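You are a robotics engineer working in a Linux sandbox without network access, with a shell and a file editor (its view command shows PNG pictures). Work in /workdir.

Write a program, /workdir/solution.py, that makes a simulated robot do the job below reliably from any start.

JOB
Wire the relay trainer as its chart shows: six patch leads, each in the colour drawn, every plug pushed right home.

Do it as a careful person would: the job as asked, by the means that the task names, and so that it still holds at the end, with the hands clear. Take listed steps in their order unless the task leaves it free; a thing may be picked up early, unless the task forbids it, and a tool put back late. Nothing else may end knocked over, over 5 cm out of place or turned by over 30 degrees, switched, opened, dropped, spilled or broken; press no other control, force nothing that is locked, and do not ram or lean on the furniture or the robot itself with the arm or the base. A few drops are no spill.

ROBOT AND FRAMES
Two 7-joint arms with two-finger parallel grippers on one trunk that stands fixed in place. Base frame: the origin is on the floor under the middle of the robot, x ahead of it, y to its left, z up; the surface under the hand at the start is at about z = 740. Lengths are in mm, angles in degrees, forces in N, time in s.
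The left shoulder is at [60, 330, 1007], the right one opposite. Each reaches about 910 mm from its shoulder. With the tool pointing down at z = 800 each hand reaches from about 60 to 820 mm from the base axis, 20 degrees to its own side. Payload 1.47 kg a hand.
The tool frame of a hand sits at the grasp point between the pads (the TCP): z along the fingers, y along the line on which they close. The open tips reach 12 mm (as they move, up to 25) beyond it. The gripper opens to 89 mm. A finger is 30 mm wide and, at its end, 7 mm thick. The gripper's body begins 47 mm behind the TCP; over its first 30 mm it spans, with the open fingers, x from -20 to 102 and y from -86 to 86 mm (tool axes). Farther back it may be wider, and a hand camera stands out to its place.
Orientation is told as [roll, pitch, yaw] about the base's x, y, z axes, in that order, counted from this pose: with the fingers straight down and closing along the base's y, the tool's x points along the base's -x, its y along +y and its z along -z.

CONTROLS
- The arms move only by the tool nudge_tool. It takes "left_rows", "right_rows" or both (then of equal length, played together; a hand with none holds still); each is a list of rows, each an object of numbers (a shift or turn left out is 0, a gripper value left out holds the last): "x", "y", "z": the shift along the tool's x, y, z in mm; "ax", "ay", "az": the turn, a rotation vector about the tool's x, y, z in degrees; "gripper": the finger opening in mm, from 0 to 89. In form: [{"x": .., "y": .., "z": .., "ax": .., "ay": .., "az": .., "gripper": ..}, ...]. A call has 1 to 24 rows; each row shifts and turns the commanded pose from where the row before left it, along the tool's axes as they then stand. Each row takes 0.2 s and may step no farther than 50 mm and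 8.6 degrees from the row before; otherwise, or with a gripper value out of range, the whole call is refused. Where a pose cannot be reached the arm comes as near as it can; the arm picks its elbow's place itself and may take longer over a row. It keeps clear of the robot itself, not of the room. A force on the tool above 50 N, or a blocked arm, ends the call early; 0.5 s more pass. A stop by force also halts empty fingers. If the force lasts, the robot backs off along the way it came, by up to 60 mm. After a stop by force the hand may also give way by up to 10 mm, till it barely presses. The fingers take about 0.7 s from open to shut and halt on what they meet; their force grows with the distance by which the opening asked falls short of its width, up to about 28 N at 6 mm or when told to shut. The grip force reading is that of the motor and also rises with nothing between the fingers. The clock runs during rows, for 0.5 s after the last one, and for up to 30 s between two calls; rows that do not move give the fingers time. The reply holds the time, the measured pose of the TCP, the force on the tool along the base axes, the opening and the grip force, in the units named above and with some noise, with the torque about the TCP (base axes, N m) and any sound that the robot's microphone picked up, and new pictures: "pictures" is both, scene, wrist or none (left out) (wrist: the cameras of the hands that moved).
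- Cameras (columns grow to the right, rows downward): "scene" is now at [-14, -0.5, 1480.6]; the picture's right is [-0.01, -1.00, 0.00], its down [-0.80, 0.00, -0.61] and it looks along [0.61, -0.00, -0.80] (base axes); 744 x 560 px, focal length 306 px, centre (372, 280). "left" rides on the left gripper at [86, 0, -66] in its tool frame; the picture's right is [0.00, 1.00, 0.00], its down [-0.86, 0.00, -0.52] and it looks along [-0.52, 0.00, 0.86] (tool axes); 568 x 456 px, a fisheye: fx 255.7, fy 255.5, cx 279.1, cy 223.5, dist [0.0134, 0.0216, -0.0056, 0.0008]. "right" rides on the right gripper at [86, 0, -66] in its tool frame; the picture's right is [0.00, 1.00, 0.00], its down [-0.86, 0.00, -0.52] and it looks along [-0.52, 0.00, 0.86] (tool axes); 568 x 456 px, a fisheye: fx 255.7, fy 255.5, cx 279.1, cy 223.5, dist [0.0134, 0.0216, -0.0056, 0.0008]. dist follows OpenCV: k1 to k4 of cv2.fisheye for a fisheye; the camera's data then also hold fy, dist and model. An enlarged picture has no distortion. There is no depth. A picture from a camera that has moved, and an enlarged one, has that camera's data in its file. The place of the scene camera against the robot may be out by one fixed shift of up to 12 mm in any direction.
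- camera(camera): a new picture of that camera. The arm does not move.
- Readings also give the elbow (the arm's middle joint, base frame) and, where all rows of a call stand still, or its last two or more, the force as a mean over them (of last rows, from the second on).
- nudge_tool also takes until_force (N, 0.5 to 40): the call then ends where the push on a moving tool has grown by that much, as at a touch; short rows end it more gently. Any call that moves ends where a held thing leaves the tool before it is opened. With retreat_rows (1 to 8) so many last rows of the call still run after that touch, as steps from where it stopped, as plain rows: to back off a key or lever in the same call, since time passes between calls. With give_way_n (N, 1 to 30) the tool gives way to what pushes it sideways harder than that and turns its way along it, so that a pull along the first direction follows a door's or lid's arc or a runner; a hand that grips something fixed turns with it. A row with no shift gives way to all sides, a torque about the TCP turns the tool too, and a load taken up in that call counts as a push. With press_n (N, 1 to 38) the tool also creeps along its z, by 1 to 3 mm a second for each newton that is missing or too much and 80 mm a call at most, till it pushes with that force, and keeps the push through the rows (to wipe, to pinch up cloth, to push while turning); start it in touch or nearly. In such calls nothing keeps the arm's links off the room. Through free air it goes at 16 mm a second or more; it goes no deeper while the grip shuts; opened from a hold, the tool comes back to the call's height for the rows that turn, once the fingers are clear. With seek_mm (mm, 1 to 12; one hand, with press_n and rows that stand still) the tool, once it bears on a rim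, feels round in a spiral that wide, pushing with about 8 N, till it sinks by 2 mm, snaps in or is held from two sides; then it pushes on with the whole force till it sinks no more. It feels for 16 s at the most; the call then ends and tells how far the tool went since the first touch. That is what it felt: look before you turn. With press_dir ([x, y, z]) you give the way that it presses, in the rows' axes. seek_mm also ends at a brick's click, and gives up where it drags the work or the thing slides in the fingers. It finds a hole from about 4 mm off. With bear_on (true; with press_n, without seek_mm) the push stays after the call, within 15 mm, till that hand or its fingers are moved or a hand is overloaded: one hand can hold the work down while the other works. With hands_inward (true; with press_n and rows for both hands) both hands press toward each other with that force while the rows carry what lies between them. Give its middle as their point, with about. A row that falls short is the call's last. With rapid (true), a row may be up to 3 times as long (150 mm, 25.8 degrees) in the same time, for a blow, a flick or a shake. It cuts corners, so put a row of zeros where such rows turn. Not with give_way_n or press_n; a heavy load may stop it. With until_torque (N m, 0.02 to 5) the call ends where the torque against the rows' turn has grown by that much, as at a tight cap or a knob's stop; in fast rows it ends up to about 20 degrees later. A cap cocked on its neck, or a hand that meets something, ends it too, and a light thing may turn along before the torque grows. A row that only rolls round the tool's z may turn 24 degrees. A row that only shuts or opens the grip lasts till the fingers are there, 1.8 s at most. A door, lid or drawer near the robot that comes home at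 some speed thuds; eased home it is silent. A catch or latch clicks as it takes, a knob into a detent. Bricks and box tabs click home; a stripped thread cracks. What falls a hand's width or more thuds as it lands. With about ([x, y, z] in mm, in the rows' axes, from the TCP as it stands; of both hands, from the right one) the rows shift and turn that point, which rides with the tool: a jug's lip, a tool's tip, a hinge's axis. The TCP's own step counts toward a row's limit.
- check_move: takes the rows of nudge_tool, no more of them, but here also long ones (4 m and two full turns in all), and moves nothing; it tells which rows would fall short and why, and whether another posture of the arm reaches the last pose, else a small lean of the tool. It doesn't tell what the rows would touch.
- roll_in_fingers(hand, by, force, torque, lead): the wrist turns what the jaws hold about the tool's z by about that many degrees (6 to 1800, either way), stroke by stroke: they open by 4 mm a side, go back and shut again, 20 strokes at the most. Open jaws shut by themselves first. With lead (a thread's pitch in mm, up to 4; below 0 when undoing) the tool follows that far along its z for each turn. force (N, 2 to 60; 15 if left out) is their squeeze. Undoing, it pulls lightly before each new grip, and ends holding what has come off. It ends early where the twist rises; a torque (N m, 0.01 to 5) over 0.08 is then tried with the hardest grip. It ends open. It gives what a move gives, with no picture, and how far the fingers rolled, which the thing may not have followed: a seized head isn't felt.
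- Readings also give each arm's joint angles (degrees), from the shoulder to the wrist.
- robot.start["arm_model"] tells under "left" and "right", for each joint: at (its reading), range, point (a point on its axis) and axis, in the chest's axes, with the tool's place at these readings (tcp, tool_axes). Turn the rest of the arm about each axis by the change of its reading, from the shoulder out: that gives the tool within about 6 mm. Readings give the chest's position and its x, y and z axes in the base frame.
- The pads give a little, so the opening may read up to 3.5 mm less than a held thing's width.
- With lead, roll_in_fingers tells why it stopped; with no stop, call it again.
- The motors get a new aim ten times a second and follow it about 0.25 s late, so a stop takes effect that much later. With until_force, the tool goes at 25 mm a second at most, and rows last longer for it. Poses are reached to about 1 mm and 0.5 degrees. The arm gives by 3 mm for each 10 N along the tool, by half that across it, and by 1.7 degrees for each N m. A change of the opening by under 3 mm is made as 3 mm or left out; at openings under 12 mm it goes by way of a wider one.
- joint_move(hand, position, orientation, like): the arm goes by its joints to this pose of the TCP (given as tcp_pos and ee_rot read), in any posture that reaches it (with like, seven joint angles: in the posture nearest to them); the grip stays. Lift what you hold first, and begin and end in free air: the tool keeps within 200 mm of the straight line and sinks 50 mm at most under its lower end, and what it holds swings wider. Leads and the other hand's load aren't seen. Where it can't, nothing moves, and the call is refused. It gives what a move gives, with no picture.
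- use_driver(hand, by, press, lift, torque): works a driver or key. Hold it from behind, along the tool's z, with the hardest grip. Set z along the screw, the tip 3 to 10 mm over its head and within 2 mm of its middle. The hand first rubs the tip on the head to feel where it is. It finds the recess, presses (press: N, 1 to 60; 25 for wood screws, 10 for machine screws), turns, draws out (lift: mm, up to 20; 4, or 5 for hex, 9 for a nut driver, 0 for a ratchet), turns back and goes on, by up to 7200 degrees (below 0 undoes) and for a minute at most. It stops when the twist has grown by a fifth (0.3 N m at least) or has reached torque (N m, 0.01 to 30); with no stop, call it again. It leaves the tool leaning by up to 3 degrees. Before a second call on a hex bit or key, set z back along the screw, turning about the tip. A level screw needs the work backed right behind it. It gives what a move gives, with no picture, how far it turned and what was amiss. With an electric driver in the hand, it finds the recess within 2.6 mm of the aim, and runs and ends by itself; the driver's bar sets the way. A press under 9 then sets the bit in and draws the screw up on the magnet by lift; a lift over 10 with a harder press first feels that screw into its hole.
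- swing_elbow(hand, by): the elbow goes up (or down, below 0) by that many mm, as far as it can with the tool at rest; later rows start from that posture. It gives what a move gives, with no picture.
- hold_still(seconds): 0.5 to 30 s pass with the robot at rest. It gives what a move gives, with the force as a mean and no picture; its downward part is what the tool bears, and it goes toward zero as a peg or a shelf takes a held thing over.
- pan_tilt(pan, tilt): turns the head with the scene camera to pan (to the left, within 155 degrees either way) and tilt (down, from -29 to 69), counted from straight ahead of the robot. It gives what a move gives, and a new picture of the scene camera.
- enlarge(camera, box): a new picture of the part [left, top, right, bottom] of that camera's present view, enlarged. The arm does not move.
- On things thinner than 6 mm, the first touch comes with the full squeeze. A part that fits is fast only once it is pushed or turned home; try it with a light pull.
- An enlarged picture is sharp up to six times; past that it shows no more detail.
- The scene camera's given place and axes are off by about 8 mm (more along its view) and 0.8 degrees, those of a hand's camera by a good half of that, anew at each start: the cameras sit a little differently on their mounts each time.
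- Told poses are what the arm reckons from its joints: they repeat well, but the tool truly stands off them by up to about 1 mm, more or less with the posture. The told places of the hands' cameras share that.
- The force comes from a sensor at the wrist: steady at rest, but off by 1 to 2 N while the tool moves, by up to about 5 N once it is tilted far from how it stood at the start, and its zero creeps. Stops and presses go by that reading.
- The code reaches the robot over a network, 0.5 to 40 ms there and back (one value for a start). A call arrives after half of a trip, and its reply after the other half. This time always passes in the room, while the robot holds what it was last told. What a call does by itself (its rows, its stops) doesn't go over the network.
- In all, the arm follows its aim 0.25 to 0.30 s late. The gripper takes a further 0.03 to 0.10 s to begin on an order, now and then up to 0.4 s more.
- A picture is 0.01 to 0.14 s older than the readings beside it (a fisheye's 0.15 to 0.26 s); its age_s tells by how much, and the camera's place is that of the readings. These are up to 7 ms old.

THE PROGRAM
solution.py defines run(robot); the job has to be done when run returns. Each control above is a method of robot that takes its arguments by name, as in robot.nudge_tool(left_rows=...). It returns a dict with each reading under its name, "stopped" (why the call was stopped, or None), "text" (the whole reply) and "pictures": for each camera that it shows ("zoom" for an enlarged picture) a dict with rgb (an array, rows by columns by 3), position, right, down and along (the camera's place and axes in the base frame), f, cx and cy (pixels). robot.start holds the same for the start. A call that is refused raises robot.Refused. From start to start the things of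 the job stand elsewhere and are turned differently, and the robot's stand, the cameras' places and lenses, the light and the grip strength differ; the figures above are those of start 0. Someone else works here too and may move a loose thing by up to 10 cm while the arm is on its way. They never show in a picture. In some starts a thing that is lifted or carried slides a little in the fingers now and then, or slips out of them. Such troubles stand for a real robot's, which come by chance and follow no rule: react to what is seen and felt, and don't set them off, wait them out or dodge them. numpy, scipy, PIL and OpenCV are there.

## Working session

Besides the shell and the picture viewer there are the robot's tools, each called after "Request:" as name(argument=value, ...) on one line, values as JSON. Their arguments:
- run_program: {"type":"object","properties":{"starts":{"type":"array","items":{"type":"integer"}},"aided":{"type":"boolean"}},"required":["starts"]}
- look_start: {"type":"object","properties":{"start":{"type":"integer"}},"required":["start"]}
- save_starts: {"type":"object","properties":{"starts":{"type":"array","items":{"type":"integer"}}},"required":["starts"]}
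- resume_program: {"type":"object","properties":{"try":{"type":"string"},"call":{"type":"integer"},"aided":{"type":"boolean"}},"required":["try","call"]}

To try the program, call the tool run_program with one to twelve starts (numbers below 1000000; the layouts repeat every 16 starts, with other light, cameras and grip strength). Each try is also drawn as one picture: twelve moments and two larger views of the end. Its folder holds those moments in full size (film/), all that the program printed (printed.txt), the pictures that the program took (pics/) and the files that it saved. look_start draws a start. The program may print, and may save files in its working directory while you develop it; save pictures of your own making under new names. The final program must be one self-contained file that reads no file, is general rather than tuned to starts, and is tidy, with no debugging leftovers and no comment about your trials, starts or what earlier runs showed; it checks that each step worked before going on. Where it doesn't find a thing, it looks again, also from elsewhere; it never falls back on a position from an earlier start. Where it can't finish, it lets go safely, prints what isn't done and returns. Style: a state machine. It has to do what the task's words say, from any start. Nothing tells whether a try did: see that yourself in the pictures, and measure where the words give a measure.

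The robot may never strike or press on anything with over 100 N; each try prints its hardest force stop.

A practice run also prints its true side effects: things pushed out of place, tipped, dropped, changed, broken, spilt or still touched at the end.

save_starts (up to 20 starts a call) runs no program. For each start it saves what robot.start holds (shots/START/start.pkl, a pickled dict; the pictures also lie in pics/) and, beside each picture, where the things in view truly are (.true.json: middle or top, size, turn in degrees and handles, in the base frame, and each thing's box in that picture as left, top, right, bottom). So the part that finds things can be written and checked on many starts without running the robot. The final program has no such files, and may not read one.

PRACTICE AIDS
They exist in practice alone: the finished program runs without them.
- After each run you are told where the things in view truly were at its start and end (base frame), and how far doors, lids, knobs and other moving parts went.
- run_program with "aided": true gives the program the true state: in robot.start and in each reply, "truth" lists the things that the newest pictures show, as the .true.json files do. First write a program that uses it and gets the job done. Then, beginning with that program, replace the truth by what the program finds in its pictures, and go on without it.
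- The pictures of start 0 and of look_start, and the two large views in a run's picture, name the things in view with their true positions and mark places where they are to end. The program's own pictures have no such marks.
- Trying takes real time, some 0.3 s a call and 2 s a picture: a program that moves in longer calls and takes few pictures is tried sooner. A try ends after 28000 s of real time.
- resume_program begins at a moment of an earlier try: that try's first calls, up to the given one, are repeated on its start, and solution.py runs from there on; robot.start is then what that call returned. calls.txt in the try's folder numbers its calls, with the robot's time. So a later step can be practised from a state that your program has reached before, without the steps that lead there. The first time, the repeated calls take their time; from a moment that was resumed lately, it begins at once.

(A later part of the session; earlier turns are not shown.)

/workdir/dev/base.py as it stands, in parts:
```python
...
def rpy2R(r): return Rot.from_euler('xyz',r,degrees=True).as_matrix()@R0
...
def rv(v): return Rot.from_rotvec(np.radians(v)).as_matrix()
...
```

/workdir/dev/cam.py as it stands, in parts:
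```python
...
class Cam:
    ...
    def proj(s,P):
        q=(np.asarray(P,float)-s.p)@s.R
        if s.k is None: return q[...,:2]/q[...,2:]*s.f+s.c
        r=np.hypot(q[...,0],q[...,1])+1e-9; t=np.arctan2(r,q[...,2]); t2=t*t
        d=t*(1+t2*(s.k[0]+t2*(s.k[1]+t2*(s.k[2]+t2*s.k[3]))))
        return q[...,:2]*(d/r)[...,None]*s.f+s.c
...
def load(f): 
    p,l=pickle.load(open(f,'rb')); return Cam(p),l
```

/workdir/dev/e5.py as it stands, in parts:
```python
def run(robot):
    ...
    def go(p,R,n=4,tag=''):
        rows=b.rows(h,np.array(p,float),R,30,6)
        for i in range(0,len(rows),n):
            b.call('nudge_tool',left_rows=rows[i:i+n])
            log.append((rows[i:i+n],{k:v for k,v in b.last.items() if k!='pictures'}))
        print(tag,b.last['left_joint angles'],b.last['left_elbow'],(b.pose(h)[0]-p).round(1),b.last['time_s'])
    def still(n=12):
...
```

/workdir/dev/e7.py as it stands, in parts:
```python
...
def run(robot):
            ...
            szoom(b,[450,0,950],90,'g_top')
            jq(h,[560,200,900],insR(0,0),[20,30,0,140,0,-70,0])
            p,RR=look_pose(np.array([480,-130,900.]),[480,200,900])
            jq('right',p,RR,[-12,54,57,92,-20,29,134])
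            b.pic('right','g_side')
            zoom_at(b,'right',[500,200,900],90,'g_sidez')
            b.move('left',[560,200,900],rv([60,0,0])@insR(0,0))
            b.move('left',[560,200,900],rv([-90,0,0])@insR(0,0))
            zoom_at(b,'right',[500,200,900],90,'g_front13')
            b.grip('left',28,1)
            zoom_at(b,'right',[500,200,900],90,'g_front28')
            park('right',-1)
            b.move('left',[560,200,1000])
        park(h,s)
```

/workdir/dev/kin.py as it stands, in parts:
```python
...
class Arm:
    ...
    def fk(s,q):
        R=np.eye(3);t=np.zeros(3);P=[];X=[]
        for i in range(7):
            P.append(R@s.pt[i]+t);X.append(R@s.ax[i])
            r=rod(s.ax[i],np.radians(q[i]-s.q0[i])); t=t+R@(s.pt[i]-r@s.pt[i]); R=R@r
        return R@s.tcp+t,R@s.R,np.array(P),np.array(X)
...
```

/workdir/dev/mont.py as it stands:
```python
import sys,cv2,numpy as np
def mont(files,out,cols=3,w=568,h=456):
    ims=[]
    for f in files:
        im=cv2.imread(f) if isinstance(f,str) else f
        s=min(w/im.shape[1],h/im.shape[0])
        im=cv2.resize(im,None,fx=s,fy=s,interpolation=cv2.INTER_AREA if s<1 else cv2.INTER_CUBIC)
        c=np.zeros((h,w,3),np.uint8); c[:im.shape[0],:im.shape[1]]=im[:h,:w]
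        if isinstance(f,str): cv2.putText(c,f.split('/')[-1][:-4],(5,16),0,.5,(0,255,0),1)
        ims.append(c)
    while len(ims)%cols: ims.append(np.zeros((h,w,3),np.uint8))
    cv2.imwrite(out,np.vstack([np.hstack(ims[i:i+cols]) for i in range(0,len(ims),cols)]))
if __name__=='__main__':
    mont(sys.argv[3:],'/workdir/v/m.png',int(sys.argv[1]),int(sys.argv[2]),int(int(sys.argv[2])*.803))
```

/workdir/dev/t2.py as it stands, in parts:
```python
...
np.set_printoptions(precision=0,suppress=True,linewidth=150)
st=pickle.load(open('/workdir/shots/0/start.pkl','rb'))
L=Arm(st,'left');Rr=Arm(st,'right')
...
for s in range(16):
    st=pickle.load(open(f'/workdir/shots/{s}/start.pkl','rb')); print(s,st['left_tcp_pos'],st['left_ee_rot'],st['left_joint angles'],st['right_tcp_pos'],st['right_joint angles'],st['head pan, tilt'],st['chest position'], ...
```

View /workdir/v/m.png

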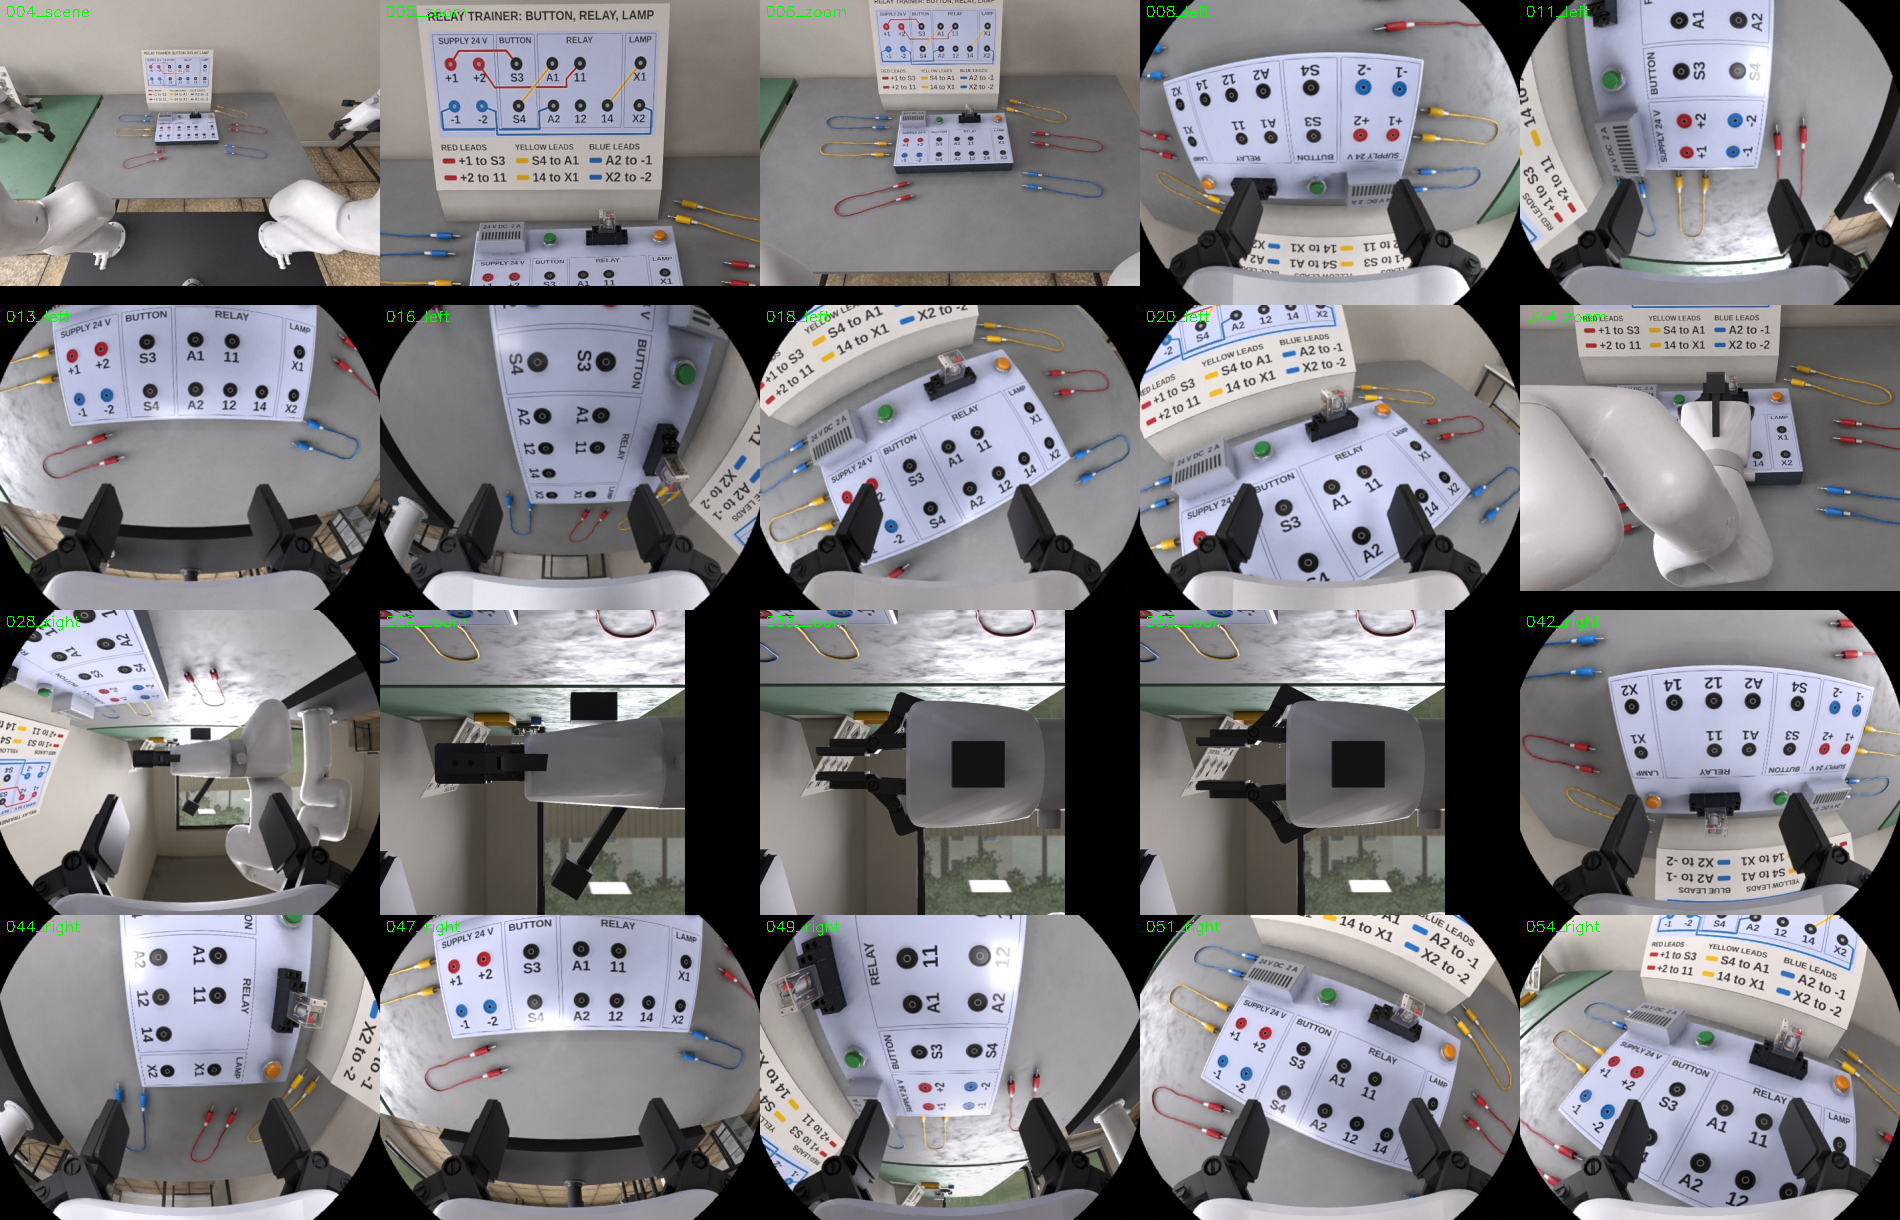

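```bash
cd /workdir; cat > dev/t4.py <<'EOF'
from cam import *
from base import rpy2R,rv
from scipy.optimize import least_squares
np.set_printoptions(precision=2,suppress=True,linewidth=160)
d='/workdir/runs/011_start0/'
def ortho(c,o,ex,ey,W,H,s=1.):
    g=np.stack(np.meshgrid(np.arange(W),np.arange(H)),-1)*s
    P=o+g[...,:1]*ex+g[...,1:]*ey
    uv=c.proj(P).astype(np.float32)
    return cv2.remap(c.rgb,uv[...,0],uv[...,1],cv2.INTER_LINEAR)
L=np.array([[-7,150],[-7,106],[-7,50],[-7,-6],[-7,-50],[-7,-150],[-69,150],[-69,106],[-69,50],[-69,-6],[-69,-50],[-69,-94],[-69,-150]],float)
a=np.radians(2);S=np.c_[L@np.array([[np.cos(a),np.sin(a)],[-np.sin(a),np.cos(a)]])+[636,26],np.full(13,786.)]
T=np.zeros((57,57),np.float32); yy,xx=np.mgrid[-28:29,-28:29]*.5; T=np.clip((np.hypot(xx,yy)-9.3)*2+.5,0,1).astype(np.float32)
obs=[];cams={}
for h in ('left','right'):
    for k in range(6):
        c,l=load(d+f'c{h}{k}.pkl'); cams[h,k]=c
        for i,P in enumerate(S):
            im=ortho(c,P-[26,26,0],np.array([1,0,0]),np.array([0,1,0]),105,105,.5).min(2).astype(np.float32)
            r=cv2.matchTemplate(im,T,cv2.TM_CCOEFF_NORMED); _,v,_,(x,y)=cv2.minMaxLoc(r)
            if v>.8 and 0<x<48 and 0<y<48:
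                sx=(r[y,x-1]-r[y,x+1])/(2*(r[y,x-1]+r[y,x+1]-2*v)); sy=(r[y-1,x]-r[y+1,x])/(2*(r[y-1,x]+r[y+1,x]-2*v))
                obs.append((h,k,i,c.proj(P+[(x+sx-24)*.5,(y+sy-24)*.5,0])))
        print(h,k,sum(o[:2]==(h,k) for o in obs))
import copy
def fix(c,x):
    c=copy.copy(c); c.p=c.p+c.R@x[:3]; c.R=c.R@rv(x[3:]); return c
def res(x):
    P=np.c_[x[12:38].reshape(13,2),np.full(13,x[38])]
    cc={k:fix(c,x[:6] if k[0]=='left' else x[6:12]) for k,c in cams.items()}
    return np.concatenate([cc[h,k].proj(P[i])-uv for h,k,i,uv in obs])
r=least_squares(res,np.r_[np.zeros(12),S[:,:2].ravel(),786],loss='soft_l1',f_scale=.5)
x=r.x;print(x[:6],x[6:12],x[38],np.std(r.fun))
P=x[12:38].reshape(13,2); e=P[6]-P[12]; e/=np.linalg.norm(e); print(np.degrees(np.arctan2(e[1],e[0]))); print(P[0])
print(((P-[636,26])@np.array([[e[1],-e[0]],e]).T).T)
R=r.fun.reshape(-1,2)
for key in cams: m=[o[:2]==key for o in obs]; print(key,R[m].mean(0),R[m].std(0))
pickle.dump(x,open('/workdir/dev/cal0.pkl','wb'))
ims=[]
for name,ax in (('g_sidez',0),('g_front13',1),('g_front28',1)):
    c,l=load(d+name+'.pkl'); c0,_=load(d+'g_side.pkl'); c1=fix(c0,x[6:12]); c.R=c1.R@c0.R.T@c.R; c.p=c1.p
    p=np.array(l['left_tcp_pos']);Rt=rpy2R(l['left_ee_rot'])
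    im=ortho(c,p+Rt[:,2]*40+Rt[:,ax]*110,-Rt[:,2],-Rt[:,ax],600,550,.4)
    im=(255*(im/255.)**.55).astype(np.uint8)
    for v in range(40,-200,-20): cv2.line(im,(int((40-v)/.4),0),(int((40-v)/.4),549),(0,255,0),1); cv2.putText(im,str(v),(int((40-v)/.4)+2,545),0,.4,(255,255,0))
    for v in range(100,-110,-20): cv2.line(im,(0,int((110-v)/.4)),(599,int((110-v)/.4)),(0,255,0),1); cv2.putText(im,str(v),(2,int((110-v)/.4)-2),0,.4,(255,255,0))
    ims.append(im)
c,l=load(d+'g_side.pkl');c=fix(c,x[6:12])
from kin import Arm
A=Arm(pickle.load(open('/workdir/shots/0/start.pkl','rb')),'left')
p,Rt,PP,X=A.fk(l['left_joint angles']); print((PP-p)@Rt)
im=ortho(c,p+Rt[:,2]*40+Rt[:,0]*200,-Rt[:,2],-Rt[:,0],600,550,.8)
for v in range(40,-440,-40): cv2.line(im,(int((40-v)/.8),0),(int((40-v)/.8),549),(0,255,0),1); cv2.putText(im,str(v),(int((40-v)/.8)+2,545),0,.4,(255,255,0))
for v in range(200,-240,-40): cv2.line(im,(0,int((200-v)/.8)),(599,int((200-v)/.8)),(0,255,0),1); cv2.putText(im,str(v),(2,int((200-v)/.8)-2),0,.4,(255,255,0))
ims.append(im)
cv2.imwrite('/workdir/v/m.png',np.vstack([np.hstack(ims[:2]),np.hstack(ims[2:])])[...,::-1])
EOF
cd dev; python3 t4.py
```

```text
left 0 13
left 1 8
left 2 13
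left 3 9
left 4 10
left 5 7
right 0 11
right 1 7
right 2 12
right 3 8
right 4 8
right 5 7
[ 0.02  3.3   4.44 -0.12  0.7  -0.22] [-5.64  2.01  9.08  0.21  0.15  0.29] 786.2506734207833 0.4952552970825198
91.46925311353255
[623.25 176.37]
[[  -8.89   -8.89   -8.93   -9.06   -8.96   -8.92  -70.92  -70.95  -70.94  -70.96  -70.9   -70.87  -70.92]
 [ 150.65  105.7    45.62  -11.38  -55.2  -151.27  150.65  105.67   45.7   -11.37  -55.24  -99.29 -151.33]]
('left', 0) [0.04 0.59] [0.12 0.44]
('left', 1) [ 0.39 -0.2 ] [0.09 0.06]
('left', 2) [-0.05 -0.  ] [0.18 0.15]
('left', 3) [-0.15 -0.64] [0.31 0.24]
('left', 4) [-0.7   0.17] [0.19 0.18]
('left', 5) [ 0.5  -0.04] [0.22 0.29]
('right', 0) [-0.21 -0.26] [0.18 0.21]
('right', 1) [-0.24  0.98] [0.09 0.1 ]
('right', 2) [ 0.3  -0.46] [0.19 0.17]
('right', 3) [0.17 1.32] [0.2  0.25]
('right', 4) [ 0.28 -0.26] [0.11 0.1 ]
('right', 5) [-0.45  0.09] [0.18 0.22]
[[ 108.83 -131.15 -499.79]
 [ 108.83 -131.15 -499.79]
 [ 308.89    3.11 -333.17]
 [ 271.43   16.51 -298.84]
 [ -74.34  -15.51 -246.78]
 [ -74.34  -15.51 -246.78]
 [   0.04    0.   -149.8 ]]
```

View /workdir/v/m.png

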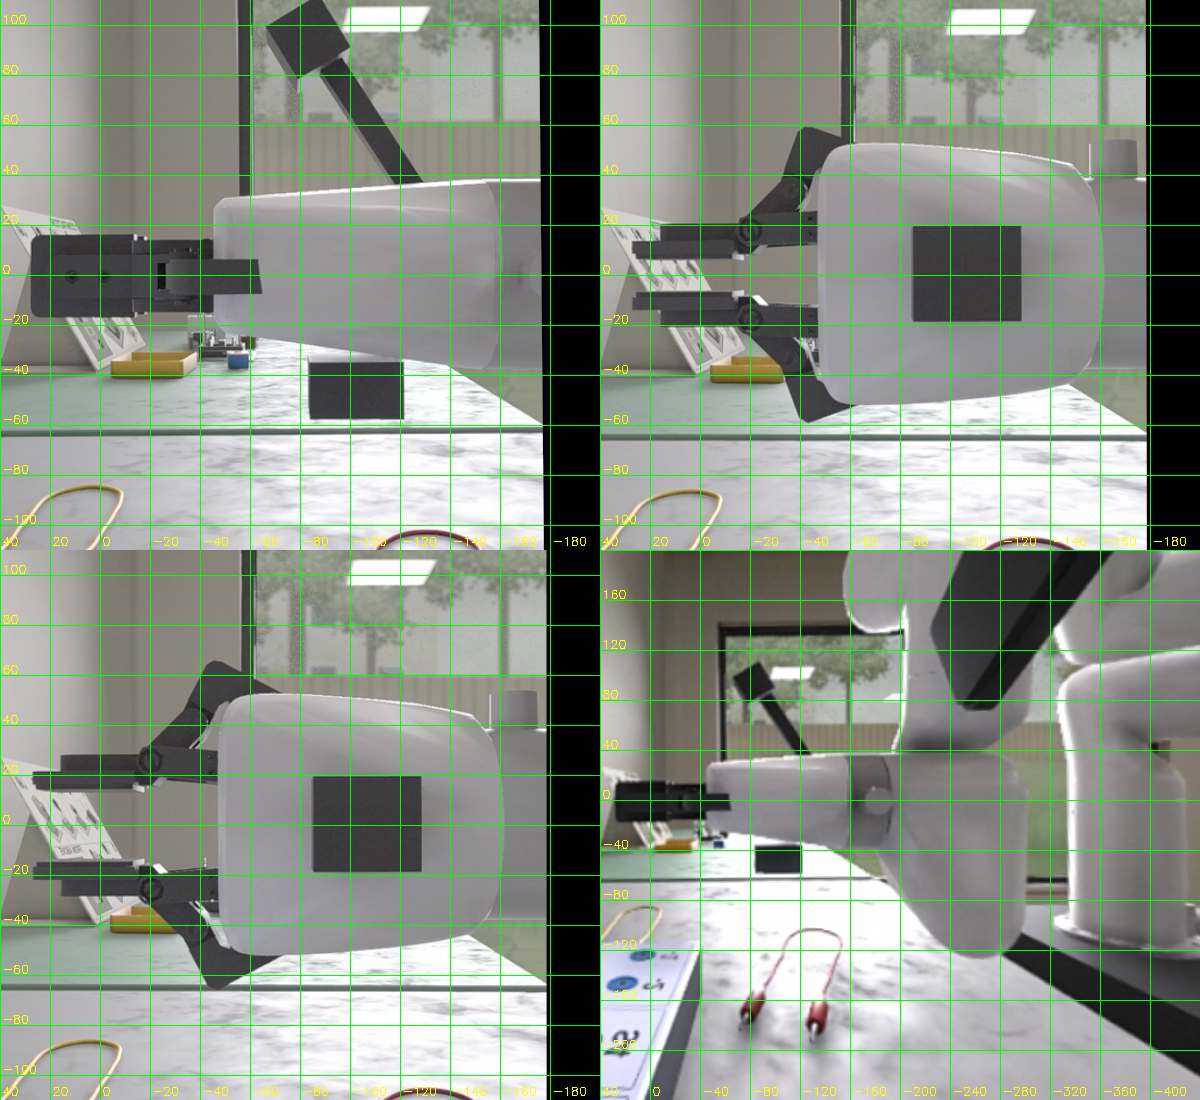

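```bash
cd /workdir; cat > dev/t5.py <<'EOF'
from cam import *
from base import rpy2R,rv
import copy
np.set_printoptions(precision=1,suppress=True,linewidth=160)
d='/workdir/runs/011_start0/'
x=pickle.load(open('cal0.pkl','rb'))
def fix(c,x):
    c=copy.copy(c); c.p=c.p+c.R@x[:3]; c.R=c.R@rv(x[3:]); return c
def ortho(c,o,ex,ey,W,H,s=1.):
    g=np.stack(np.meshgrid(np.arange(W),np.arange(H)),-1)*s
    P=o+g[...,:1]*ex+g[...,1:]*ey
    uv=c.proj(P).astype(np.float32)
    return cv2.remap(c.rgb,uv[...,0],uv[...,1],cv2.INTER_LINEAR)
a=np.radians(1.47);X=np.array([np.cos(a),np.sin(a),0]);Y=np.array([-X[1],X[0],0]);Z=np.array([0,0,1.]);O=np.array([636,25.7,0])
def grid(im,u0,du,v0,dv,s,step=20):
    H,W=im.shape[:2]
    for u in range(-600,1300,step):
        px=int((u-u0)*du/s)
        if 0<=px<W: cv2.line(im,(px,0),(px,H),(0,255,0),1); cv2.putText(im,str(u),(px+1,H-4),0,.33,(255,0,0))
    for v in range(-600,1300,step):
        px=int((v-v0)*dv/s)
        if 0<=px<H: cv2.line(im,(0,px),(W,px),(0,255,0),1); cv2.putText(im,str(v),(1,px-2),0,.33,(255,0,0))
    return im
c=fix(load(d+'cright4.pkl')[0],x[6:12]); c2=fix(load(d+'cleft4.pkl')[0],x[:6]); c3=fix(load(d+'cleft5.pkl')[0],x[:6]);c4=fix(load(d+'cright5.pkl')[0],x[6:12])
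ims=[grid(ortho(cc,O+X*130+Y*200+Z*785,-Y,-X,800,500,.5),200,-1,130,-1,.5) for cc in (c,c2)]
ims+=[grid(ortho(cc,O+X*62+Y*200+Z*1000,-Y,-Z,800,500,.5),200,-1,1000,-1,.5) for cc in (c3,c4)]
cv2.imwrite('/workdir/v/m.png',np.vstack([np.hstack(ims[:2]),np.hstack(ims[2:])])[...,::-1])
from mont import mont
mont([cv2.resize(load(d+n+'.pkl')[0].rgb[...,::-1],None,fx=1,fy=1) for n in ('chart','cleft5','cright5')],'/workdir/v/m2.png',3,744,560)
EOF
cd dev; python3 t5.py; cd ..;  python3 -c "
import pickle;p,l=pickle.load(open('runs/011_start0/chart.pkl','rb'));print(p['rgb'].shape,p['f'])"
```

```text
(560, 744, 3) 1071.1
```

View /workdir/v/m.png

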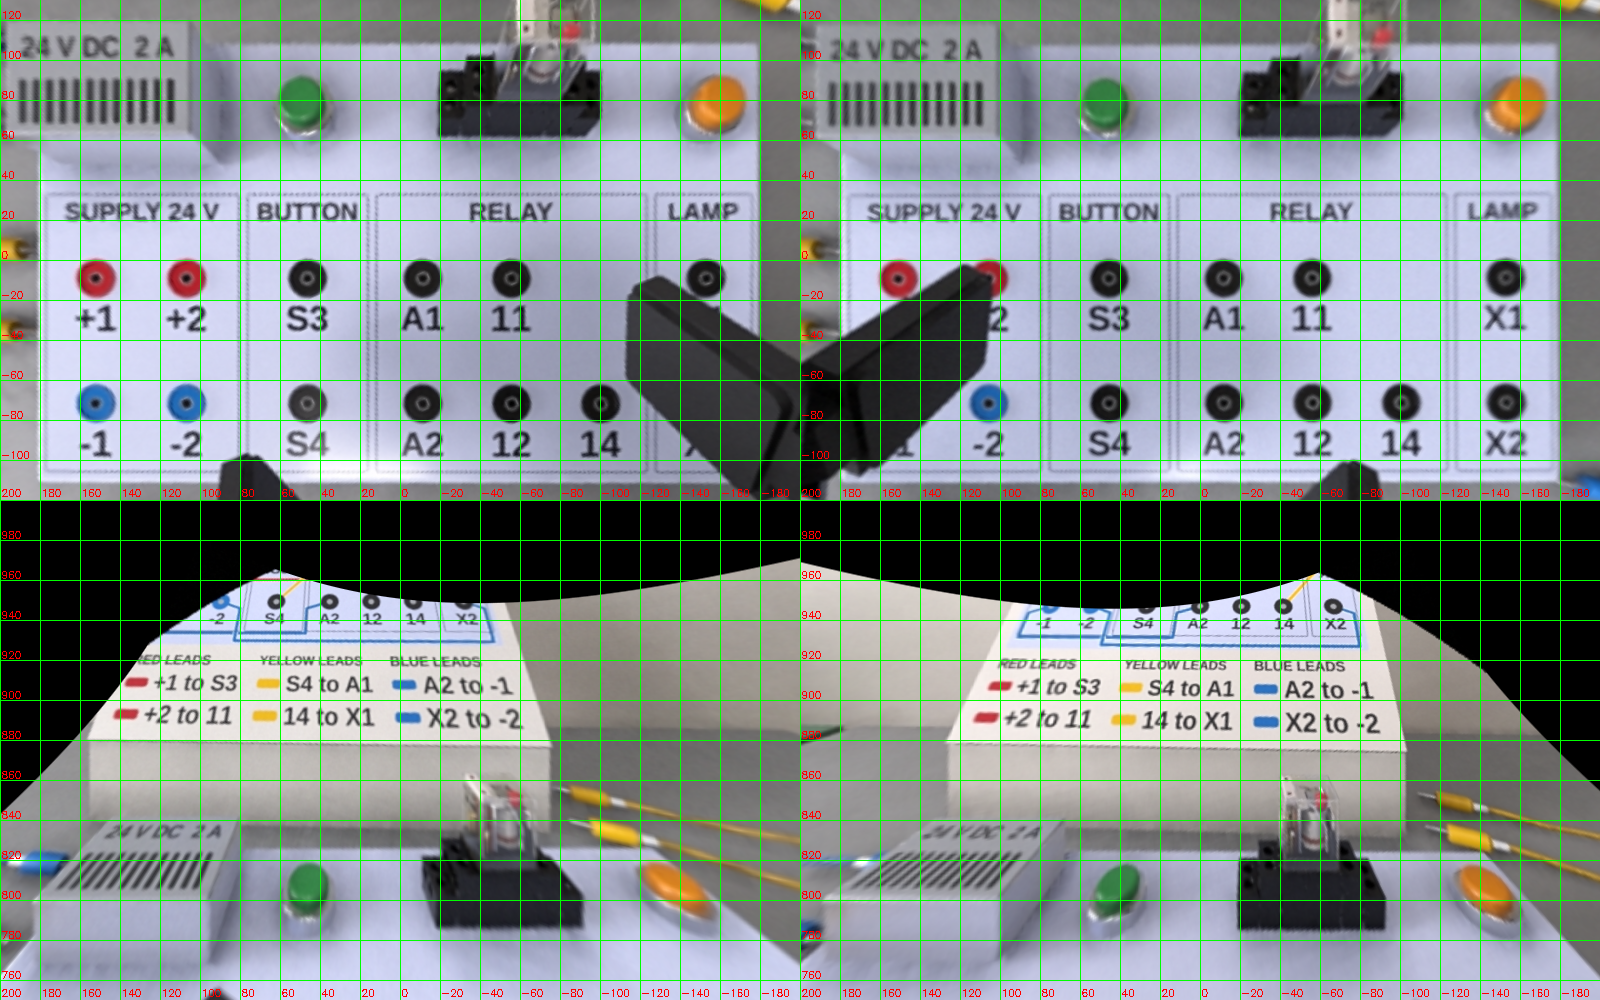

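View /workdir/v/m2.png

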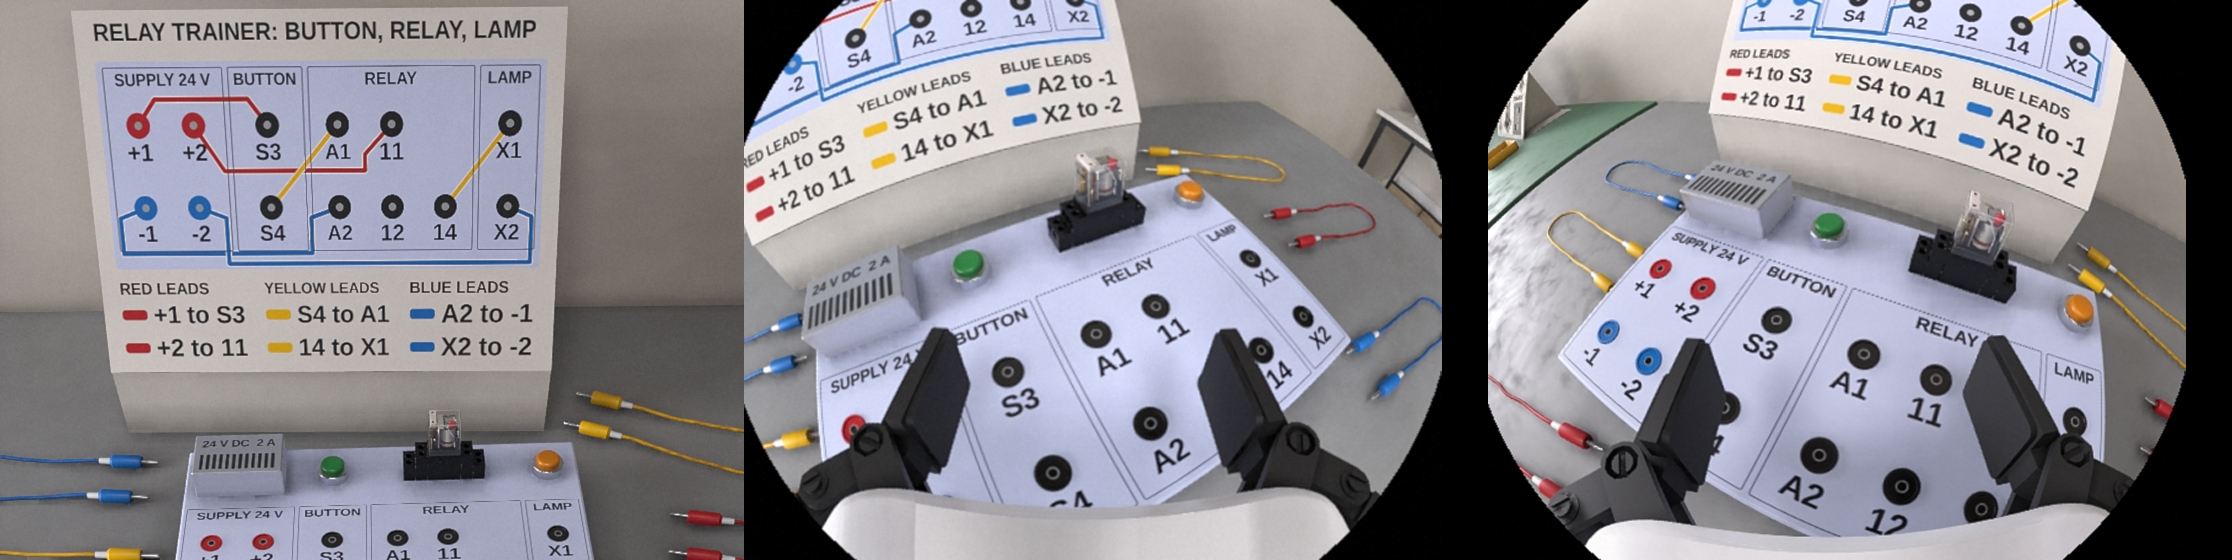

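```bash
cd /workdir; cat > dev/t6.py <<'EOF'
exec(open('t5.py').read().split('c=fix(load')[0])
from scipy.optimize import least_squares
c3=fix(load(d+'cleft5.pkl')[0],x[:6]);c4=fix(load(d+'cright5.pkl')[0],x[6:12]);z=load(d+'chart.pkl')[0]
s=560/456
A={'bl':(752,244),'br':(1140,122),'A2':(920,19),'S4':(855,38),'yel':(875,129),'blu':(1025,121)}
B={'bl':(1709,113),'br':(2087,209),'A2':(1916,4),'yel':(1840,79),'blu':(1971,140)}
Zs={'bl':(112,372),'br':(550,372),'A2':(339,207),'yel':(279,314),'blu':(422,347)}
P={}
for k in B:
    P[k]=tri([c3,c4],[(np.array(A[k])-[744,0])/s,(np.array(B[k])-[1488,0])/s]); print(k,P[k])
S={'+1':(211,543),'+2':(263,541),'S3':(326,540),'A1':(387,538),'11':(434,537),'X1':(537,535)}
Ls=[150.65,105.7,45.6,-11.4,-55.2,-151.3]
pts=[P[k] for k in B]+[O+X*-8.9+Y*l+Z*786 for l in Ls[:2]]; uv=[Zs[k] for k in B]+list(S.values())[:2]
r=least_squares(lambda v:np.r_[(fix(z,v).proj(np.array(pts))-uv).ravel(),v[:3]/8,v[3:]/.8],np.zeros(6)); print(r.x,r.fun); z=fix(z,r.x)
ex=P['br']-P['bl'];ex[2]=0;print(np.linalg.norm(ex));ex/=np.linalg.norm(ex)
up=P['A2']-P['bl'];up-=ex*(up@ex);up/=np.linalg.norm(up);n=np.cross(ex,up);print(ex,up*100)
for k,uv in {'tl':(72,11),'tr':(567,7),'bl':(112,372),'br':(550,372),'+1':(138,126),'+2':(193,125),'S3':(267,125),'A1':(337,124),'11':(391,124),'X1':(510,123),'-1':(146,208),'X2':(507,206),'A2':(339,207)}.items():
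    rr=z.ray(uv);Q=z.p+rr*((P['bl']-z.p)@n/(rr@n));print(k,Q,(Q-P['bl'])@ex,(Q-P['bl'])@up)
print(z.hit((129,432),740),z.hit((543,430),740))
l=fix(load('/workdir/runs/002_start0/l1.pkl')[0],x[:6])
pts=l.hit(np.array([(316,150),(390,131),(450,110),(500,98),(527,99),(543,115),(546,135),(538,162),(515,182),(470,192),(400,212),(334,231)],float),742);print(np.linalg.norm(np.diff(pts,axis=0),axis=1).sum())
zz=load('/workdir/runs/002_start0/l1z.pkl')[0]; l0=load('/workdir/runs/002_start0/l1.pkl')[0]; zz.R=l.R@l0.R.T@zz.R;zz.p=l.p
u=np.array([np.cos(np.radians(-73)),np.sin(np.radians(-73)),0]);v=np.cross(Z,u)
im=ortho(zz,np.array([436,162,746.5])+u*35+v*12,-u,-v,1500,480,.05)
for k in range(0,75,5): cv2.line(im,(k*20,0),(k*20,479),(0,255,0),1);cv2.putText(im,str(k),(k*20,470),0,.5,(255,255,0))
for k in range(0,24,2): cv2.line(im,(0,k*20),(1500,k*20),(0,255,0),1)
cv2.imwrite('/workdir/v/m.png',im[...,::-1])
EOF
cd dev; python3 t6.py
```

```text
bl [830.3 299.5 811.1]
br [ 821.3 -136.   813.8]
A2 [878.9  65.3 941.8]
yel [850.1 127.5 860. ]
blu [828.7  -9.8 834.5]
[14.9  3.3 -1.7 -0.2 -1.4  0. ] [-4.3 -2.7  3.5 -3.5 -0.1  8.5 -0.7 -1.4  0.6  0.4  1.  -1.2 -0.  -0.5  1.9  0.4 -0.2 -0.3 -1.7  0. ]
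435.59600086871916
[-0. -1.  0.] [37.9 -0.8 92.6]
tl [ 944.3  281.5 1090.8] 15.590868370080335 302.1930727557808
tr [ 935.8 -130.7 1090.7] 427.92006071940676 302.1681758997052
bl [829.2 295.6 808.6] 3.9143827646344937 -2.6305838946559774
br [ 820.9 -132.9  809.9] 432.49436371123534 -1.212487957349428
+1 [ 910.5  238.4 1010.3] 59.43796638550579 215.20814730291576
+2 [ 909.7  189.7 1010.8] 108.08316273534975 215.80233370873296
S3 [ 908.3  124.7 1010.6] 173.13830532231512 215.53949162933446
A1 [ 907.2   63.4 1011.1] 234.44674993783715 216.07718284026615
11 [ 906.2   16.3 1010.9] 281.523985202386 215.88572555720896
X1 [ 904.2  -86.8 1011.2] 384.7077228679627 216.24681977850906
-1 [885.1 240.7 948. ] 57.59475766413068 147.96991364772137
X2 [878.8 -86.5 949. ] 384.84794895371084 149.07667136441776
A2 [881.7  64.8 948.5] 233.5240890175212 148.50644442944278
[819.4 292.8 740. ] [ 816.9 -131.6  740. ]
366.42119016431536
```

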